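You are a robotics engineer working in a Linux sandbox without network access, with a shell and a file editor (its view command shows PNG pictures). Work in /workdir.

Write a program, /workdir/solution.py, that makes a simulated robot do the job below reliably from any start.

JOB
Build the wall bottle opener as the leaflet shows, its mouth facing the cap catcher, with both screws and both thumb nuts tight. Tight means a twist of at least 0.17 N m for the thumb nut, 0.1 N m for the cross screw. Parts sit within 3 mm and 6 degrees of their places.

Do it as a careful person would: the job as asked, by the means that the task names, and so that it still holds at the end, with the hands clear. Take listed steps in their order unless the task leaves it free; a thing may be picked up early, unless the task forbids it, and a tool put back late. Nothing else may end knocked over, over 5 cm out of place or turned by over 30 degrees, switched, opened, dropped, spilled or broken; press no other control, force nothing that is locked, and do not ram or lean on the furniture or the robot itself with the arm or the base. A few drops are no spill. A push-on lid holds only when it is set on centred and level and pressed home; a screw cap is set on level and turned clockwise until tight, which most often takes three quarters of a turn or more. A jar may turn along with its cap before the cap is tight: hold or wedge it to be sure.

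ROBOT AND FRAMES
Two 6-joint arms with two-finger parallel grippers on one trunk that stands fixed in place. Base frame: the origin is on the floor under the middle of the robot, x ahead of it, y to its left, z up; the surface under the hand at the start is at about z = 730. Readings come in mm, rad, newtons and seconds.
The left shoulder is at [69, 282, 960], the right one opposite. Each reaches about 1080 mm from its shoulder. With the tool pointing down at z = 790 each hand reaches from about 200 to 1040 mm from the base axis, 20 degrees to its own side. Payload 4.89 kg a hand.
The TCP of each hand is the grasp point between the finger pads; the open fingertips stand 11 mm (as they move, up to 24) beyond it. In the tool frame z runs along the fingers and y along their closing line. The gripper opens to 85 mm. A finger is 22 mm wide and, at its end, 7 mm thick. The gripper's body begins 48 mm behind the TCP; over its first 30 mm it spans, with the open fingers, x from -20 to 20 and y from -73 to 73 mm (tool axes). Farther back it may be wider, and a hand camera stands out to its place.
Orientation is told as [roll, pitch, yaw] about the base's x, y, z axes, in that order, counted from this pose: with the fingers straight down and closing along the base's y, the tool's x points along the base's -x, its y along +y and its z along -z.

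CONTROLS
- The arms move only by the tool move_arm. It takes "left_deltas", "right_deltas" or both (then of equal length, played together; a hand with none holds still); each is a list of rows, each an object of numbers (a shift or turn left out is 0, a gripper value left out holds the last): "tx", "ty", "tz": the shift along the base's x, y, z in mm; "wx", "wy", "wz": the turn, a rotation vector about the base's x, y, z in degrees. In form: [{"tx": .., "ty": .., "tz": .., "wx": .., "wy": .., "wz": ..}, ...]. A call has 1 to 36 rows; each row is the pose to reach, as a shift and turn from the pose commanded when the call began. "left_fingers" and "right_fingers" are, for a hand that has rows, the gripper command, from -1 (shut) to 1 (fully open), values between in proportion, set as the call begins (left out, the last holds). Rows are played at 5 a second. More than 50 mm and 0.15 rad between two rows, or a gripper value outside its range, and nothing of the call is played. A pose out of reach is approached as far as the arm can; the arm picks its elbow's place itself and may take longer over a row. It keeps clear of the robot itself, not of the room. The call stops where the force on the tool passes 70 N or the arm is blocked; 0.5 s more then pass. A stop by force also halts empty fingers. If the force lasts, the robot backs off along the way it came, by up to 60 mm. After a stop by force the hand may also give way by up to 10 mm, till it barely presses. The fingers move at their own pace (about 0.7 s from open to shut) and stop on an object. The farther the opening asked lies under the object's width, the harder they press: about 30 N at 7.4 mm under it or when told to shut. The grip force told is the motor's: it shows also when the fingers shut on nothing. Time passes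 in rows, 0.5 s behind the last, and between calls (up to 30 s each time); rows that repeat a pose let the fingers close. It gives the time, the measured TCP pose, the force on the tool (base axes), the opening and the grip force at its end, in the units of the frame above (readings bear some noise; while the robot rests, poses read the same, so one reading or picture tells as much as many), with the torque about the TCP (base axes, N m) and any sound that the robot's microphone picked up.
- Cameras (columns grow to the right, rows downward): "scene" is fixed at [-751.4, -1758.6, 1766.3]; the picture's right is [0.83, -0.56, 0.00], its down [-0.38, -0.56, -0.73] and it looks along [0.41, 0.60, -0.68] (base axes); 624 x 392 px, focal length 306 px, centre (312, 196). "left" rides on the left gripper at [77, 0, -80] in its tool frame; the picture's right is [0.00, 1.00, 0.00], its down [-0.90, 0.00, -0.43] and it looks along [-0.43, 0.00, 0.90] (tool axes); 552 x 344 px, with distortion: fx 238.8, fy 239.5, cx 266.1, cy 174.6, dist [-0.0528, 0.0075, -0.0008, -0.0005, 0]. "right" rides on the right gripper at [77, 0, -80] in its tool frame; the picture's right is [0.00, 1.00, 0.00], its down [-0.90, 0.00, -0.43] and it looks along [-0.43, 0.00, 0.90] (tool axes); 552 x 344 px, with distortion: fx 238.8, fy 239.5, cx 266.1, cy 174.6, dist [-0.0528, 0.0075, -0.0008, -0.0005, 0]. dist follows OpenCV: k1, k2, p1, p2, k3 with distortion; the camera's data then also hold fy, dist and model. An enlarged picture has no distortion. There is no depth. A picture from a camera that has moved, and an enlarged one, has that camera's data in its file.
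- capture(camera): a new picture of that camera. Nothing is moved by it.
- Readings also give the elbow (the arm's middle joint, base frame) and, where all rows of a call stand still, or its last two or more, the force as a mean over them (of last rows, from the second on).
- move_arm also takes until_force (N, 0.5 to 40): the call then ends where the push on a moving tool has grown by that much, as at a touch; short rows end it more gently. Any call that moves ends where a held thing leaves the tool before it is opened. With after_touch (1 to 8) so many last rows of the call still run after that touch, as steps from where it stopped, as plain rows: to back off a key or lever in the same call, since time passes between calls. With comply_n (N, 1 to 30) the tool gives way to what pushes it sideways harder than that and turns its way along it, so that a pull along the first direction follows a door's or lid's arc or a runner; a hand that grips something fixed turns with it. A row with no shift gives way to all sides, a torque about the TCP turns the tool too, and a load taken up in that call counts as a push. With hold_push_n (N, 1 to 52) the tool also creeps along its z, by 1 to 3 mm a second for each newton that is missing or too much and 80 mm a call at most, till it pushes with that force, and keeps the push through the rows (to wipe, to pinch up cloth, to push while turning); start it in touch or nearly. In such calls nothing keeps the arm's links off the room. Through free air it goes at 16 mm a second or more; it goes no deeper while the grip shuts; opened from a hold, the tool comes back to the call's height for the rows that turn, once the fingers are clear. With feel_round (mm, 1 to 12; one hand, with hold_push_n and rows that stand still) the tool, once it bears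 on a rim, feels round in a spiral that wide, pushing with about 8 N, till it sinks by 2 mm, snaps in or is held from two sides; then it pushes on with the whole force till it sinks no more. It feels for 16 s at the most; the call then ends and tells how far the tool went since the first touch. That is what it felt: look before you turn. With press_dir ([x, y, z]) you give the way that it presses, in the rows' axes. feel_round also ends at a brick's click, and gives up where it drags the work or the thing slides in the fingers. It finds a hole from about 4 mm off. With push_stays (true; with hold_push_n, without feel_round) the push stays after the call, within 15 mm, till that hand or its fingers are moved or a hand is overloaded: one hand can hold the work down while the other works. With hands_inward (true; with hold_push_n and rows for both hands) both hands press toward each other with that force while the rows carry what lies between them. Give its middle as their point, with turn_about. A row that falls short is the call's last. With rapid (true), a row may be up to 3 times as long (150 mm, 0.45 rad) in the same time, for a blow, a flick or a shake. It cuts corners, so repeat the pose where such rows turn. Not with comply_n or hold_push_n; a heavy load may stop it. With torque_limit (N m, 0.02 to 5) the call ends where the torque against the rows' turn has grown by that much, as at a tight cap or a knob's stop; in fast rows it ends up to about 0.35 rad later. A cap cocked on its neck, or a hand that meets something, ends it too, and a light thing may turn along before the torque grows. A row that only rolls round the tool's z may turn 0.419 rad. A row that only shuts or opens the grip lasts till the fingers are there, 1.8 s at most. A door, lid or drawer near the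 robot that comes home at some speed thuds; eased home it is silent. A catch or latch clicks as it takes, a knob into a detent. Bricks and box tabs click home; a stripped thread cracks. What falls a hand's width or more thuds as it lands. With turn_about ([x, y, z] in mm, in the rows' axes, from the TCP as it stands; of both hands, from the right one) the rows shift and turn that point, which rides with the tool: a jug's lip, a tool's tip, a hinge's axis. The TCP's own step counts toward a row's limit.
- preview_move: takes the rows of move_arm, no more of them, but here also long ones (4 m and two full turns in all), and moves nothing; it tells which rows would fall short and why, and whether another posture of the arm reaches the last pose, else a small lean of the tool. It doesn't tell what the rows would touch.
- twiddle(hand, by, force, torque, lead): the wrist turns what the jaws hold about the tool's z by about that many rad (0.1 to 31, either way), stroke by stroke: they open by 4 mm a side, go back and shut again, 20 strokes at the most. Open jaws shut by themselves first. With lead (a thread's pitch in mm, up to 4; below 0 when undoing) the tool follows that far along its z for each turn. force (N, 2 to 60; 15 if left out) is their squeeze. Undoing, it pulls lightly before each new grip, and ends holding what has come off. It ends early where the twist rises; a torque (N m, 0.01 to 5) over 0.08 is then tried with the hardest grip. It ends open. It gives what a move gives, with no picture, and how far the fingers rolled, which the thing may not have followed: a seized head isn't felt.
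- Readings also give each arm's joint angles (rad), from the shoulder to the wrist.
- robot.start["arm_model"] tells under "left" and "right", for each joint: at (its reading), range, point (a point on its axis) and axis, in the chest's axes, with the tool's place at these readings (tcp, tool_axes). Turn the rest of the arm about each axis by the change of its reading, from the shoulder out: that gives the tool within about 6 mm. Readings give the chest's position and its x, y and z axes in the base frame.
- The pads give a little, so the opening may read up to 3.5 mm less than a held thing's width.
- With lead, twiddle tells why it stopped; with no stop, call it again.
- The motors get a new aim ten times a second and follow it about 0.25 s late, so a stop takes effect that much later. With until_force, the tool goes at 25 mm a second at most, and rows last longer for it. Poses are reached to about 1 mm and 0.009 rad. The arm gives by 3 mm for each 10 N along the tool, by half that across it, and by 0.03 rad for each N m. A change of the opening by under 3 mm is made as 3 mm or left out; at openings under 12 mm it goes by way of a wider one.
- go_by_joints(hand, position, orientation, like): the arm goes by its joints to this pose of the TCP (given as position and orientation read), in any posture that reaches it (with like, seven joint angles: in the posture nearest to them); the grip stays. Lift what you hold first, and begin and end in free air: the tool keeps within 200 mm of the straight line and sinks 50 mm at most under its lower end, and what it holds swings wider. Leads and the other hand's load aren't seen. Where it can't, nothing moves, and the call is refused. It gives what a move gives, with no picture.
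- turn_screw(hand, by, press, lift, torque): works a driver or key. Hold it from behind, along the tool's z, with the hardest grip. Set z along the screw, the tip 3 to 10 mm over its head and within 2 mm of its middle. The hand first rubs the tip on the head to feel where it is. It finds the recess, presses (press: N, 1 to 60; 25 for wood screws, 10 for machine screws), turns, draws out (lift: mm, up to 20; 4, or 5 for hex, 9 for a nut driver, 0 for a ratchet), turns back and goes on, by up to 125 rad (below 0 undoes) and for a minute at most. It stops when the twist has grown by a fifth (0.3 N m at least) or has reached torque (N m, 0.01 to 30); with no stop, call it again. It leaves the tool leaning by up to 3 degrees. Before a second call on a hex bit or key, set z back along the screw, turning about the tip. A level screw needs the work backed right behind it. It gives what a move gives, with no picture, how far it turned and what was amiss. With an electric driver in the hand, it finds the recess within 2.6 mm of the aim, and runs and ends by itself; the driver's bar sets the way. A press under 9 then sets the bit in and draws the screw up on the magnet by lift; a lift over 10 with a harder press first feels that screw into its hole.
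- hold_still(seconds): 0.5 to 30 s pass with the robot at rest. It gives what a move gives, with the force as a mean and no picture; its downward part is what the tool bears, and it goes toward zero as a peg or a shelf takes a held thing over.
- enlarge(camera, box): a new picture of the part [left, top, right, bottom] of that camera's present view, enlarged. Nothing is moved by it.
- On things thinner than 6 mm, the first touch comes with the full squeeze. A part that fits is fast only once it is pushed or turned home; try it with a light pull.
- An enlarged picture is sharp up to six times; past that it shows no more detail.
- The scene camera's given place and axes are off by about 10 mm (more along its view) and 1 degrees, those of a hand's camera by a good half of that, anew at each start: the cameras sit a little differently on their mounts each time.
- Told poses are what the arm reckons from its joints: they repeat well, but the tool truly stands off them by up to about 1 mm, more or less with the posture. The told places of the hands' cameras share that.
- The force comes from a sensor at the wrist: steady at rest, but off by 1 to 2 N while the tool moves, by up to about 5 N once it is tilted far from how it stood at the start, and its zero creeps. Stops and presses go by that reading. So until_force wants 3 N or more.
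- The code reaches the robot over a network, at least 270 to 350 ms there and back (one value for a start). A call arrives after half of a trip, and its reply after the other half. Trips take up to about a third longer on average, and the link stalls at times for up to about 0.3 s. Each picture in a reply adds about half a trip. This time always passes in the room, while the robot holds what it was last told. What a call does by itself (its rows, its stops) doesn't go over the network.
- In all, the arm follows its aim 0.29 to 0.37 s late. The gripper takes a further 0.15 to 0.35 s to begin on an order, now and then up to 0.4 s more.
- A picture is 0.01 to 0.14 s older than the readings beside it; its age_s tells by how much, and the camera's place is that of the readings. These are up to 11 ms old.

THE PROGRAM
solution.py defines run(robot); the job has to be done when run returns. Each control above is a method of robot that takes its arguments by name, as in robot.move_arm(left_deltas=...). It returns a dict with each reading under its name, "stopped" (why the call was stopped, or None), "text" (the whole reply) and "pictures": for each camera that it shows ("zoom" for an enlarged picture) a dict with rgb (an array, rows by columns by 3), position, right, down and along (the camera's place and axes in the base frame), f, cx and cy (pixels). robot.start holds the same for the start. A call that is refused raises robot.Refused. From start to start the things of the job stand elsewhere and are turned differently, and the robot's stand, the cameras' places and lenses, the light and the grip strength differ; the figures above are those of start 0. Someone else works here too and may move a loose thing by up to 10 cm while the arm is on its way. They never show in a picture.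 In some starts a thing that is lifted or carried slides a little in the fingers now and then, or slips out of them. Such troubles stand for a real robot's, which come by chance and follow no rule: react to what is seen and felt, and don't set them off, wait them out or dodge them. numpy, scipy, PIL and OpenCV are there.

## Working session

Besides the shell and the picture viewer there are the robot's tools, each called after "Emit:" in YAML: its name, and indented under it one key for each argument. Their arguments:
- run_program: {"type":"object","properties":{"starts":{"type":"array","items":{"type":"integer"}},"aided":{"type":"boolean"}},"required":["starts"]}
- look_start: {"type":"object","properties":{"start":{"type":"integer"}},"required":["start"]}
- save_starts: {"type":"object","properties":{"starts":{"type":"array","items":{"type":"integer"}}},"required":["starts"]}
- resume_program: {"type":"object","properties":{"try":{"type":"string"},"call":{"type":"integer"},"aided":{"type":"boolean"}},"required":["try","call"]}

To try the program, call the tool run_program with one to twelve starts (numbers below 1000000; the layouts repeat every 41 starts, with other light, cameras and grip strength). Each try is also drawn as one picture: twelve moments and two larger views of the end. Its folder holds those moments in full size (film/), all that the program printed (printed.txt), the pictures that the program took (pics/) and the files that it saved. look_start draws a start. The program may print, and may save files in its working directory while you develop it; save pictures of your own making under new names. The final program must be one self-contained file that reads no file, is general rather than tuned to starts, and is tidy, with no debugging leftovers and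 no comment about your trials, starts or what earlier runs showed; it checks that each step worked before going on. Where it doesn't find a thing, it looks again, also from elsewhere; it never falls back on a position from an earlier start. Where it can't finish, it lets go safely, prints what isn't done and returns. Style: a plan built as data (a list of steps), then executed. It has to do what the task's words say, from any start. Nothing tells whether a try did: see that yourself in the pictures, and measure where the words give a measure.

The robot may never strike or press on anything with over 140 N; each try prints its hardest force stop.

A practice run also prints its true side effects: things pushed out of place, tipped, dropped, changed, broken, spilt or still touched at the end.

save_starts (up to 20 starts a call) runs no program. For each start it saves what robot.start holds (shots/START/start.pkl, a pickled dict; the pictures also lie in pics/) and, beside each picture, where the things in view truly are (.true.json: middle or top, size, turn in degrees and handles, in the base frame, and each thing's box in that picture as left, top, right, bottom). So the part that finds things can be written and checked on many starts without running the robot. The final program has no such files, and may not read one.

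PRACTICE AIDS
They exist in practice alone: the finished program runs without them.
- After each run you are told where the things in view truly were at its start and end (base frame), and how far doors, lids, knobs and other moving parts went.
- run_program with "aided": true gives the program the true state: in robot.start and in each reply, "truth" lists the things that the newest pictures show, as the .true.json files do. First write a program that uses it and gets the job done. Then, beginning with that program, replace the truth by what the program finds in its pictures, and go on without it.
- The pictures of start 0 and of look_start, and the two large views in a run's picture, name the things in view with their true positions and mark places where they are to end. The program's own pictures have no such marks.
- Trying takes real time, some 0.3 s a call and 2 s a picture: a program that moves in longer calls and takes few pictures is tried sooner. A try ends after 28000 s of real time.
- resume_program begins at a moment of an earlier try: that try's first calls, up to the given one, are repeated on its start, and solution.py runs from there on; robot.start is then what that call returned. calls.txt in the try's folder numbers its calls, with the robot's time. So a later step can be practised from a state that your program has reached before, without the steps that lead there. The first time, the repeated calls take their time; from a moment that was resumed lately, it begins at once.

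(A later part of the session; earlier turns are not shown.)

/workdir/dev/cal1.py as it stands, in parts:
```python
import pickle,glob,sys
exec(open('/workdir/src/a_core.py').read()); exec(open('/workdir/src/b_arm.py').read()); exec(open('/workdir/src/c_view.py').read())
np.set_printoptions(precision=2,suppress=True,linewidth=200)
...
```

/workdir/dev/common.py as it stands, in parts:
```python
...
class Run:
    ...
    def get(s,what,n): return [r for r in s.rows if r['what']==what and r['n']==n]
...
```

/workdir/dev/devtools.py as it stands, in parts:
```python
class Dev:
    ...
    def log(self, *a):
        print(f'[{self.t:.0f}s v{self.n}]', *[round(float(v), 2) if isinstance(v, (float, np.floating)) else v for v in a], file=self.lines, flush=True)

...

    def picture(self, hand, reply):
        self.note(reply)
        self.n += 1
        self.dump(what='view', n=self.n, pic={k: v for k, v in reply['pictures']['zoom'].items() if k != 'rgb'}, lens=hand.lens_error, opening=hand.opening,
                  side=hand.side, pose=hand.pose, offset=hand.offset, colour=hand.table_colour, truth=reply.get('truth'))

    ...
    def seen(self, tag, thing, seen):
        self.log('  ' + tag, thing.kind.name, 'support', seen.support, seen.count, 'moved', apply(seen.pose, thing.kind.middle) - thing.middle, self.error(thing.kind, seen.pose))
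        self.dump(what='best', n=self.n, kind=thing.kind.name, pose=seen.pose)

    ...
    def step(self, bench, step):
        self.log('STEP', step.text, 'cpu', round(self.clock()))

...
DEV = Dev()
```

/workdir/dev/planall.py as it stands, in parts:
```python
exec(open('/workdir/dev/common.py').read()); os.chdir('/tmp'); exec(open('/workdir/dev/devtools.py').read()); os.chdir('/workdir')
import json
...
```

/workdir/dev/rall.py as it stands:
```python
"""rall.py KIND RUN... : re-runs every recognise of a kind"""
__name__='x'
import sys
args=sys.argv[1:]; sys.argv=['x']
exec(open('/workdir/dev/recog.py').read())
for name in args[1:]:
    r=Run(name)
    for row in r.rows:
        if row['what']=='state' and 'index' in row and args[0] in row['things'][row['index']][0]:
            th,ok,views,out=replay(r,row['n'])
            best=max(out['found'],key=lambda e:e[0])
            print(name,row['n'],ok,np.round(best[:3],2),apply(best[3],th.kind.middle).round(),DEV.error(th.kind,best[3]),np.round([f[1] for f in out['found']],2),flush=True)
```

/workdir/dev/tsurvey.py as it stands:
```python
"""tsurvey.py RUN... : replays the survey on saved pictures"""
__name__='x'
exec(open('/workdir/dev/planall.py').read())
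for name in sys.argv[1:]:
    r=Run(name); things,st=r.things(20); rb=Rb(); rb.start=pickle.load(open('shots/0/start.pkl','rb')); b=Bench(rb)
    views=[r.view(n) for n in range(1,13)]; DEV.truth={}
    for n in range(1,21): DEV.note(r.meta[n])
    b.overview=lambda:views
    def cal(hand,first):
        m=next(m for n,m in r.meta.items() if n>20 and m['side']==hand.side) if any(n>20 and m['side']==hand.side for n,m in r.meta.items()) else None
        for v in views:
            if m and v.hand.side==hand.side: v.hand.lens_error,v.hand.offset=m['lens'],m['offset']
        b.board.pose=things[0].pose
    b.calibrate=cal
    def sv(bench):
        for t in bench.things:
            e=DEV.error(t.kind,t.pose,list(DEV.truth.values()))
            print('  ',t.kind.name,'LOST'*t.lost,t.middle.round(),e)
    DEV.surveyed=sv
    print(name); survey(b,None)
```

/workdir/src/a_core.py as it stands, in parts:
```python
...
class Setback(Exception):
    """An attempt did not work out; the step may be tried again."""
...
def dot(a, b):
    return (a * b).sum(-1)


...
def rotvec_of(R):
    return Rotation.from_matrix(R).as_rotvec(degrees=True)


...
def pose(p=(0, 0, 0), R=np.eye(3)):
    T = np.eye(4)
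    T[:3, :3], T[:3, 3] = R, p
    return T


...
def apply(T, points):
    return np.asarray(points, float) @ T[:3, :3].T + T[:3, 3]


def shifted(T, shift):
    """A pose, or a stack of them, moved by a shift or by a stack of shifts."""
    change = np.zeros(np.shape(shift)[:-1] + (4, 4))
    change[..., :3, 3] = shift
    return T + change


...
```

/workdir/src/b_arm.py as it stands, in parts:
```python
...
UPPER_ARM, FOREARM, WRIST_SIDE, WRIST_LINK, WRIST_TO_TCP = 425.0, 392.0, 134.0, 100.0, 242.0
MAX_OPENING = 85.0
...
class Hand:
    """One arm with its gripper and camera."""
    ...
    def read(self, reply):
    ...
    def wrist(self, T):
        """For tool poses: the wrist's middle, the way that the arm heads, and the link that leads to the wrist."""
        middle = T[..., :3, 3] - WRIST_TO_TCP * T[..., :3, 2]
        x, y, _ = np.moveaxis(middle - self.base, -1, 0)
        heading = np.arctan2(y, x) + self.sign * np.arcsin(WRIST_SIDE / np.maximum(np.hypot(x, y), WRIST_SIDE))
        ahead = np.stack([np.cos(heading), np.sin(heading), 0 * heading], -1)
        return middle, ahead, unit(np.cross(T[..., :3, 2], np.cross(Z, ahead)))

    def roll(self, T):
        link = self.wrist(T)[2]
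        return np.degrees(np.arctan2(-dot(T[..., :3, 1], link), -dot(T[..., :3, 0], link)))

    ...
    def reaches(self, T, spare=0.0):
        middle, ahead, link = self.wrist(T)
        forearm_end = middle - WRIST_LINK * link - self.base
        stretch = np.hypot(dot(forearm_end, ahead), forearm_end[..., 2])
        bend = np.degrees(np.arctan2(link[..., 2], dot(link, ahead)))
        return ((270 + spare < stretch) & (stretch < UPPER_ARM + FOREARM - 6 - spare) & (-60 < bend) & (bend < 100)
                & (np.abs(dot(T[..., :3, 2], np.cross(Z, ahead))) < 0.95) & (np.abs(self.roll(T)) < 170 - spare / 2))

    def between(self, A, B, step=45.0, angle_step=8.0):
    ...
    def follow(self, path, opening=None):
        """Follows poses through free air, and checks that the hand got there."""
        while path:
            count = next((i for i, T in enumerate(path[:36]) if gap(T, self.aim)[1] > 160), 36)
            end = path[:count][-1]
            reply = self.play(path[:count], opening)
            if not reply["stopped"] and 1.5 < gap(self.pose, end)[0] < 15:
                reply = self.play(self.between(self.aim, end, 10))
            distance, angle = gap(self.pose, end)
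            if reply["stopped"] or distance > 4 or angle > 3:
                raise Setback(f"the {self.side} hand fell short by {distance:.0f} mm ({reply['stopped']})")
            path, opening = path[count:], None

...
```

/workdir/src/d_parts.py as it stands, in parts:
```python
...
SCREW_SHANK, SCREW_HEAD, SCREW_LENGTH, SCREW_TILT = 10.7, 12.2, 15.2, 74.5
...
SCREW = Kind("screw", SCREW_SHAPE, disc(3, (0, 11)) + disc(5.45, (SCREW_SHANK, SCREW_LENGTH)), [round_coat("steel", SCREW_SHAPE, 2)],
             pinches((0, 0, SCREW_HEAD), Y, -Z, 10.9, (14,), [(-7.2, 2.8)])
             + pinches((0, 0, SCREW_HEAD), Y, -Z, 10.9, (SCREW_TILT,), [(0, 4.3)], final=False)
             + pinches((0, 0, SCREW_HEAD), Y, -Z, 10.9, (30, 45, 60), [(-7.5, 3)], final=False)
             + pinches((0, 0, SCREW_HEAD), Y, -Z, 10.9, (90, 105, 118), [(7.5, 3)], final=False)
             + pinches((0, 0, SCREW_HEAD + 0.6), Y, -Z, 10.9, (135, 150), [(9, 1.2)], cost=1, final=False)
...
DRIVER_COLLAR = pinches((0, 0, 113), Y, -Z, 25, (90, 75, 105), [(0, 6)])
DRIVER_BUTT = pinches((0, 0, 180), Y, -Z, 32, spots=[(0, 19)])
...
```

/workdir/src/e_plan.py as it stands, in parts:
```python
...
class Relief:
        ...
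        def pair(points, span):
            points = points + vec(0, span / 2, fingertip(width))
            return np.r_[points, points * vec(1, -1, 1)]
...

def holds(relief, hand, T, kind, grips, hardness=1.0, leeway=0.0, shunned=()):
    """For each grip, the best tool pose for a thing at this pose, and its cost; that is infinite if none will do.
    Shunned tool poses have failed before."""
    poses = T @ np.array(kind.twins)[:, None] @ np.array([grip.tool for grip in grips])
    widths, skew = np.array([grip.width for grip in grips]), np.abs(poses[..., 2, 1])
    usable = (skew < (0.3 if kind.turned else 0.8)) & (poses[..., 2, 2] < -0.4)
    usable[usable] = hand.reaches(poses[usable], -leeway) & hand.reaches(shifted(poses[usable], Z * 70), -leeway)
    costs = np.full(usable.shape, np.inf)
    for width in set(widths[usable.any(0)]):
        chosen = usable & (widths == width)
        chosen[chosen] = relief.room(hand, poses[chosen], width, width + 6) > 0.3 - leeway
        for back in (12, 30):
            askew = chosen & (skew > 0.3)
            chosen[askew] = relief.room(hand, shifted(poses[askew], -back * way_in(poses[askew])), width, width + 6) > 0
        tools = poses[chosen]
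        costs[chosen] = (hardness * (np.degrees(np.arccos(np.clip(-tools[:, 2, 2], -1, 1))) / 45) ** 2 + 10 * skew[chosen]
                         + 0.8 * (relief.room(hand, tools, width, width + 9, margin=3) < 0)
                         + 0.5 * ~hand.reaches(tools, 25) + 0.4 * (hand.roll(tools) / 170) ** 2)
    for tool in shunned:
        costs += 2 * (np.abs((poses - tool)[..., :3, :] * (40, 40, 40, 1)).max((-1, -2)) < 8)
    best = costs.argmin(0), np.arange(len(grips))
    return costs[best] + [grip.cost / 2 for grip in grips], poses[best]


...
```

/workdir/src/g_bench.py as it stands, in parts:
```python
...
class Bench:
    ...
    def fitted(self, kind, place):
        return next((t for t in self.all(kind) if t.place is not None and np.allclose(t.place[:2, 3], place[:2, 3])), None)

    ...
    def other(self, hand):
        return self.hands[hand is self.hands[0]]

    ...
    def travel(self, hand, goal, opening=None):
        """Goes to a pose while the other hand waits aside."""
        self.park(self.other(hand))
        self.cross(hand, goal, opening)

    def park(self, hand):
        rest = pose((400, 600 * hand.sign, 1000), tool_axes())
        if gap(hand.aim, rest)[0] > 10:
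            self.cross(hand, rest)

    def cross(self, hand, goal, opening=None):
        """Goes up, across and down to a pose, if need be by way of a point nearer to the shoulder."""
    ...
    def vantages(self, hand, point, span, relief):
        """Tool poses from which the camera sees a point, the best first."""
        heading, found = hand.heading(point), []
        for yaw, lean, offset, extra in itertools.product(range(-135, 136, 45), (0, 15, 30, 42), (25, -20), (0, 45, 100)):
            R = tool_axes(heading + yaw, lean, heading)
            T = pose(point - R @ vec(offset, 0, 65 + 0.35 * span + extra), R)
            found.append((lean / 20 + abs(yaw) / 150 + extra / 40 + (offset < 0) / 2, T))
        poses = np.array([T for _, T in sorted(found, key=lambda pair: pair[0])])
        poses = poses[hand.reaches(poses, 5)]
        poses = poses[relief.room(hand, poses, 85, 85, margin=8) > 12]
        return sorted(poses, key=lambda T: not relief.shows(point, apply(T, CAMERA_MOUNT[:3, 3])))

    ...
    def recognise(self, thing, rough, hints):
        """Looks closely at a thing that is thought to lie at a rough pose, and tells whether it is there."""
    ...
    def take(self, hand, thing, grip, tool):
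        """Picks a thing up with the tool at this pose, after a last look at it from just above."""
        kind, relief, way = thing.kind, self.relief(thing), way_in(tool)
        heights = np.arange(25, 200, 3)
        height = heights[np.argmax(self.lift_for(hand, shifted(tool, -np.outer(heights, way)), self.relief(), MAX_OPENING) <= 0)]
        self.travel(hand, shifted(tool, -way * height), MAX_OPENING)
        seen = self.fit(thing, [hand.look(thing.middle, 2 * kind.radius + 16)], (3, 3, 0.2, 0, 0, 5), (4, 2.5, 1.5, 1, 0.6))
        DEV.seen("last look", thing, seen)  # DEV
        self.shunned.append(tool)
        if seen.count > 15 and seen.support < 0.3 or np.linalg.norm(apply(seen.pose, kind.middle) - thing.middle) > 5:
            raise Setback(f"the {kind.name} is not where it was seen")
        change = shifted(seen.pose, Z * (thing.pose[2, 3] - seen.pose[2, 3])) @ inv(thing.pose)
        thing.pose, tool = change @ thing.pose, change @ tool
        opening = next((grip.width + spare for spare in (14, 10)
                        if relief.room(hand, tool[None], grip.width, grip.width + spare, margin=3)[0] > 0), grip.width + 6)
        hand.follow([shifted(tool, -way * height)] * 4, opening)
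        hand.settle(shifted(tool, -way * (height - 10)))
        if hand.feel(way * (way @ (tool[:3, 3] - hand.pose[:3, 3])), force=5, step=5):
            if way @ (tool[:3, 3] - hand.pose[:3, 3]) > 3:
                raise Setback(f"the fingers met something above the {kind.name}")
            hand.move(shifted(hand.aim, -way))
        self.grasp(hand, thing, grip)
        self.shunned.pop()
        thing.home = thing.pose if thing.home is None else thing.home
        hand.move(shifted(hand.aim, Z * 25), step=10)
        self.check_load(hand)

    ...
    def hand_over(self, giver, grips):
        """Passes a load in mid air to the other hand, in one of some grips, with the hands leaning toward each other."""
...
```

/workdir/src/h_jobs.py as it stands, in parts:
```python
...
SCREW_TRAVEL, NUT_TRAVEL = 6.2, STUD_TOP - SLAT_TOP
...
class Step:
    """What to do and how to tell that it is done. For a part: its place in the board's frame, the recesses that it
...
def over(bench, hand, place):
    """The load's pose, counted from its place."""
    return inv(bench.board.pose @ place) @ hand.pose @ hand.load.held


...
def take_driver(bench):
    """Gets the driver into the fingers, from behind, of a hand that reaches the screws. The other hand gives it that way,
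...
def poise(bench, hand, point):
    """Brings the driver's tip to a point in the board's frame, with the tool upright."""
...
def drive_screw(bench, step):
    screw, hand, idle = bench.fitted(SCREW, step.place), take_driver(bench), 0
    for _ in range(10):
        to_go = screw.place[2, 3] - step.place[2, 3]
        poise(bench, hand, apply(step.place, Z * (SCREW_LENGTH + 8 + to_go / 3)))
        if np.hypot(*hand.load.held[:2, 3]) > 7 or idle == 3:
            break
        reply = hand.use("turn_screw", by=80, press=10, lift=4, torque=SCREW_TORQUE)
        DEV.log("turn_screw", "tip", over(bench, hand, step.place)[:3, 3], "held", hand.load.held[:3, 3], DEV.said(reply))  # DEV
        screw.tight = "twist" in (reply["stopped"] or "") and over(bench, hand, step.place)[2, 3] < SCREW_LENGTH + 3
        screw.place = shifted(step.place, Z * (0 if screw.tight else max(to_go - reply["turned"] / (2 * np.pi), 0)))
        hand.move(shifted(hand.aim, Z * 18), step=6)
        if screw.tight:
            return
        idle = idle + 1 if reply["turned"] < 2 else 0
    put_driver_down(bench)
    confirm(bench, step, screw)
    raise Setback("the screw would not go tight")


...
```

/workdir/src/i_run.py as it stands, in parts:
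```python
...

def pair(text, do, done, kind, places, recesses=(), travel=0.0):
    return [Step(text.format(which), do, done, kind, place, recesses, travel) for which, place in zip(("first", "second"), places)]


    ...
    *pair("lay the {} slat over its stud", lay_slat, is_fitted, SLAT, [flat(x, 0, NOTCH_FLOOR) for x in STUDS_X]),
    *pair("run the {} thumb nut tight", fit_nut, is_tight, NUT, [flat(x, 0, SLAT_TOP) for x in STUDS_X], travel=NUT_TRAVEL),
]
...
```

View /workdir/pics/a.png

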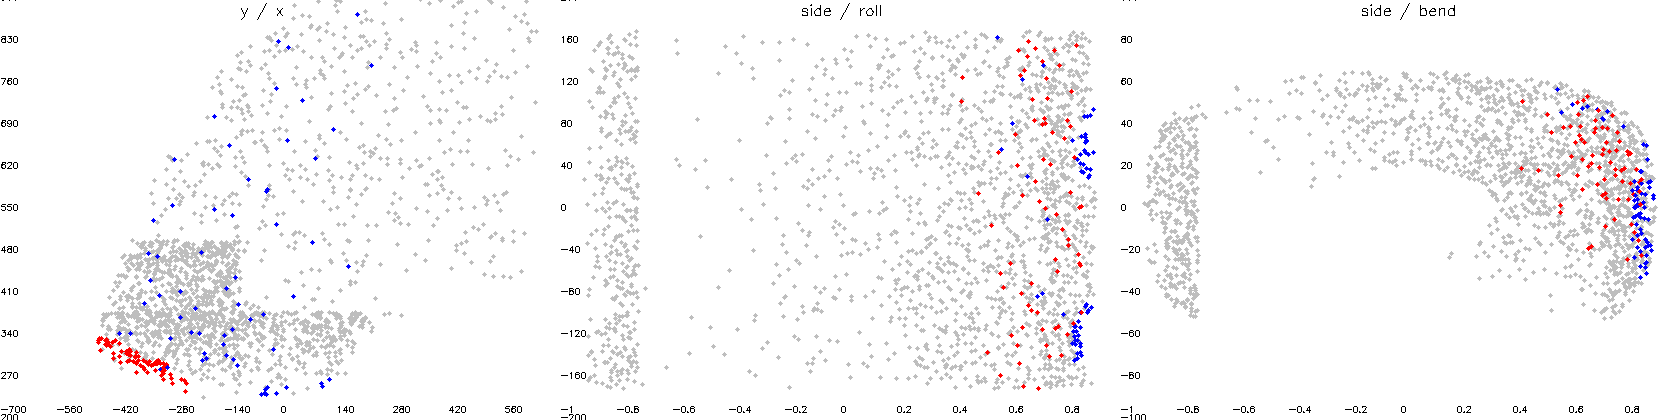

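```bash
cd /workdir && python3 - <<'E'
def sub(p,a,b):
    s=open(p).read(); assert s.count(a)==1,(p,a,s.count(a)); open(p,'w').write(s.replace(a,b))
sub('src/b_arm.py','''        middle, ahead, link = self.wrist(T)
        forearm_end''','''        """Whether the joints allow a pose, with the hand clear of its own forearm, the trunk and the other arm."""
        middle, ahead, link = self.wrist(T)
        forearm_end''')
sub('src/b_arm.py','''        return ((270 + spare < stretch) & (stretch < UPPER_ARM + FOREARM - 6 - spare) & (-60 < bend) & (bend < 100)
                & (np.abs(dot(T[..., :3, 2], np.cross(Z, ahead))) < 0.95) & (np.abs(self.roll(T)) < 170 - spare / 2))
''','''        sideways = self.sign * dot(T[..., :3, 2], np.cross(Z, ahead))
        trunk = 290 + 0.3 * np.maximum(-self.sign * middle[..., 1] - 220, 0)
        return ((270 + spare < stretch) & (stretch < UPPER_ARM + FOREARM - 6 - spare) & (-60 < bend) & (bend < 100)
                & (-0.95 < sideways) & (sideways < 0.77 - spare / 400) & (middle[..., 0] > trunk + spare)
                & (np.abs(self.roll(T)) < 170 - spare / 2))
''')
sub('src/b_arm.py','''                raise Setback(f"the {self.side} hand fell short''','''                DEV.short(self, path[:count])  # DEV
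                raise Setback(f"the {self.side} hand fell short''')
sub('src/g_bench.py','''        """Goes to a pose while the other hand waits aside."""
        self.park(self.other(hand))
        self.cross(hand, goal, opening)
''','''        """Goes to a pose while the other hand waits aside. A pose that is not reached is shunned from then on."""
        self.park(self.other(hand))
        self.shunned.append(goal)
        self.cross(hand, goal, opening)
        self.shunned.pop()
''')
sub('src/g_bench.py','''            found.append((lean / 20 + abs(yaw) / 150 + extra / 40 + (offset < 0) / 2, T))
''','''            found.append((lean / 20 + abs(yaw) / 150 + extra / 40 + (offset < 0) / 2 + 2 * failures(T, self.shunned), T))
''')
sub('src/g_bench.py','''        self.travel(hand, shifted(tool, -way * height), MAX_OPENING)
''','''        self.shunned.append(tool)
        self.travel(hand, shifted(tool, -way * height), MAX_OPENING)
''')
sub('src/g_bench.py','''        DEV.seen("last look", thing, seen)  # DEV
        self.shunned.append(tool)
''','''        DEV.seen("last look", thing, seen)  # DEV
''')
sub('src/e_plan.py','''def holds(relief''','''def failures(poses, shunned):
    """How many of the shunned tool poses are much the same as each of these."""
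    return sum(np.abs((poses - tool)[..., :3, :] * (40, 40, 40, 1)).max((-1, -2)) < 8 for tool in shunned)


def holds(relief''')
sub('src/e_plan.py','''    for tool in shunned:
        costs += 2 * (np.abs((poses - tool)[..., :3, :] * (40, 40, 40, 1)).max((-1, -2)) < 8)
''','''    costs += 2 * failures(poses, shunned)
''')
sub('src/h_jobs.py','''    screw, hand, idle = bench.fitted(SCREW, step.place), take_driver(bench), 0
    for _ in range(10):
        to_go = screw.place[2, 3] - step.place[2, 3]
        poise(bench, hand, apply(step.place, Z * (SCREW_LENGTH + 8 + to_go / 3)))
        if np.hypot(*hand.load.held[:2, 3]) > 7 or idle == 3:
            break
''','''    """Turns a screw till it twists back and the driver's tip is as low as the head of a screw that is home."""
    screw, hand, idle = bench.fitted(SCREW, step.place), take_driver(bench), 0
    for _ in range(10):
        to_go = screw.place[2, 3] - step.place[2, 3]
        poise(bench, hand, apply(step.place, Z * (SCREW_LENGTH + 8 + to_go / 3)))
        if np.hypot(*hand.load.held[:2, 3]) > 7:
            bench.hand_over(bench.hand_over(hand, DRIVER_COLLAR[:2]), DRIVER_BUTT)
            continue
''')
sub('src/h_jobs.py','''"twist" in (reply["stopped"] or "") and over(bench, hand, step.place)[2, 3] < SCREW_LENGTH + 3
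''','''"twist" in (reply["stopped"] or "") and -1 < over(bench, hand, step.place)[2, 3] - SCREW_LENGTH < 7.3
''')
sub('src/h_jobs.py','''        idle = idle + 1 if reply["turned"] < 2 else 0
''','''        idle = idle + 1 if reply["turned"] < 2 else 0
        if idle == 3:
            break
''')
sub('src/i_run.py','''def pair(text, do, done, kind, places, recesses=(), travel=0.0):
    return [Step(text.format(which), do, done, kind, place, recesses, travel) for which, place in zip(("first", "second"), places)]
''','''def pair(text, do, done, kind, places, *more, **named):
    return [Step(text.format(which), do, done, kind, place, *more, **named) for which, place in zip(("first", "second"), places)]
''')
sub('src/i_run.py','''travel=NUT_TRAVEL),''','''travel=NUT_TRAVEL,
          vital=False),''')
sub('dev/devtools.py','''    def picture(self''','''    def short(self, hand, path):
        T = path[-1]
        middle, ahead, link = hand.wrist(T)
        rows = [dict(zip(("tx", "ty", "tz", "wx", "wy", "wz"), map(float, np.r_[T[:3, 3] - hand.aim[:3, 3], rotvec_of(T[:3, :3] @ hand.aim[:3, :3].T)])))]
        self.log('SHORT', hand.side, 'goal', T[:3, 3], T[:3, 2], 'at', hand.pose[:3, 3], 'force', hand.force, 'wrist', middle, 'joints', np.array(hand.reply.get(hand.side + '_joint angles', [])),
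                 hand.robot.preview_move(**{hand.side + '_deltas': rows})['text'][:200])

    def picture(self''')
E
dev/build.sh; nproc; (for s in 0 1; do SEED=$s python3 dev/planall.py $(seq 0 20) > /tmp/p$s.a & SEED=$s python3 dev/planall.py $(seq 21 40) > /tmp/p$s.b & done; wait); cat /tmp/p0.a /tmp/p0.b; echo; cat /tmp/p1.a /tmp/p1.b
```

```text
2
9 sla:(aside thumb nut)r0
12 sla:(aside thumb nut)r0
14 drv[-100   14]:(board0.6)l12
17 scr:(board0.2)(board0.0)r0*l60
21 scr:(board0.0)l0*l60
25 scr:(aside slat)l0*l60
26 sla:(shove)(shove)r30*r0
34 thu:r45*r30*r41
37 thu:r15*l30*l41

2 thu:FAIL[986. -33. 740.]
9 sla:(aside thumb nut)r0
12 sla:(aside thumb nut)r0
14 drv[-100   14]:(board0.6)l12
17 scr:(board0.2)(board0.0)r0*l60
21 scr:(board0.0)l60
25 scr:(aside slat)l0*l60
26 sla:(shove)(shove)r30*r0
34 thu:r45*r30*r41
37 thu:FAIL[917. -37. 742.]
```

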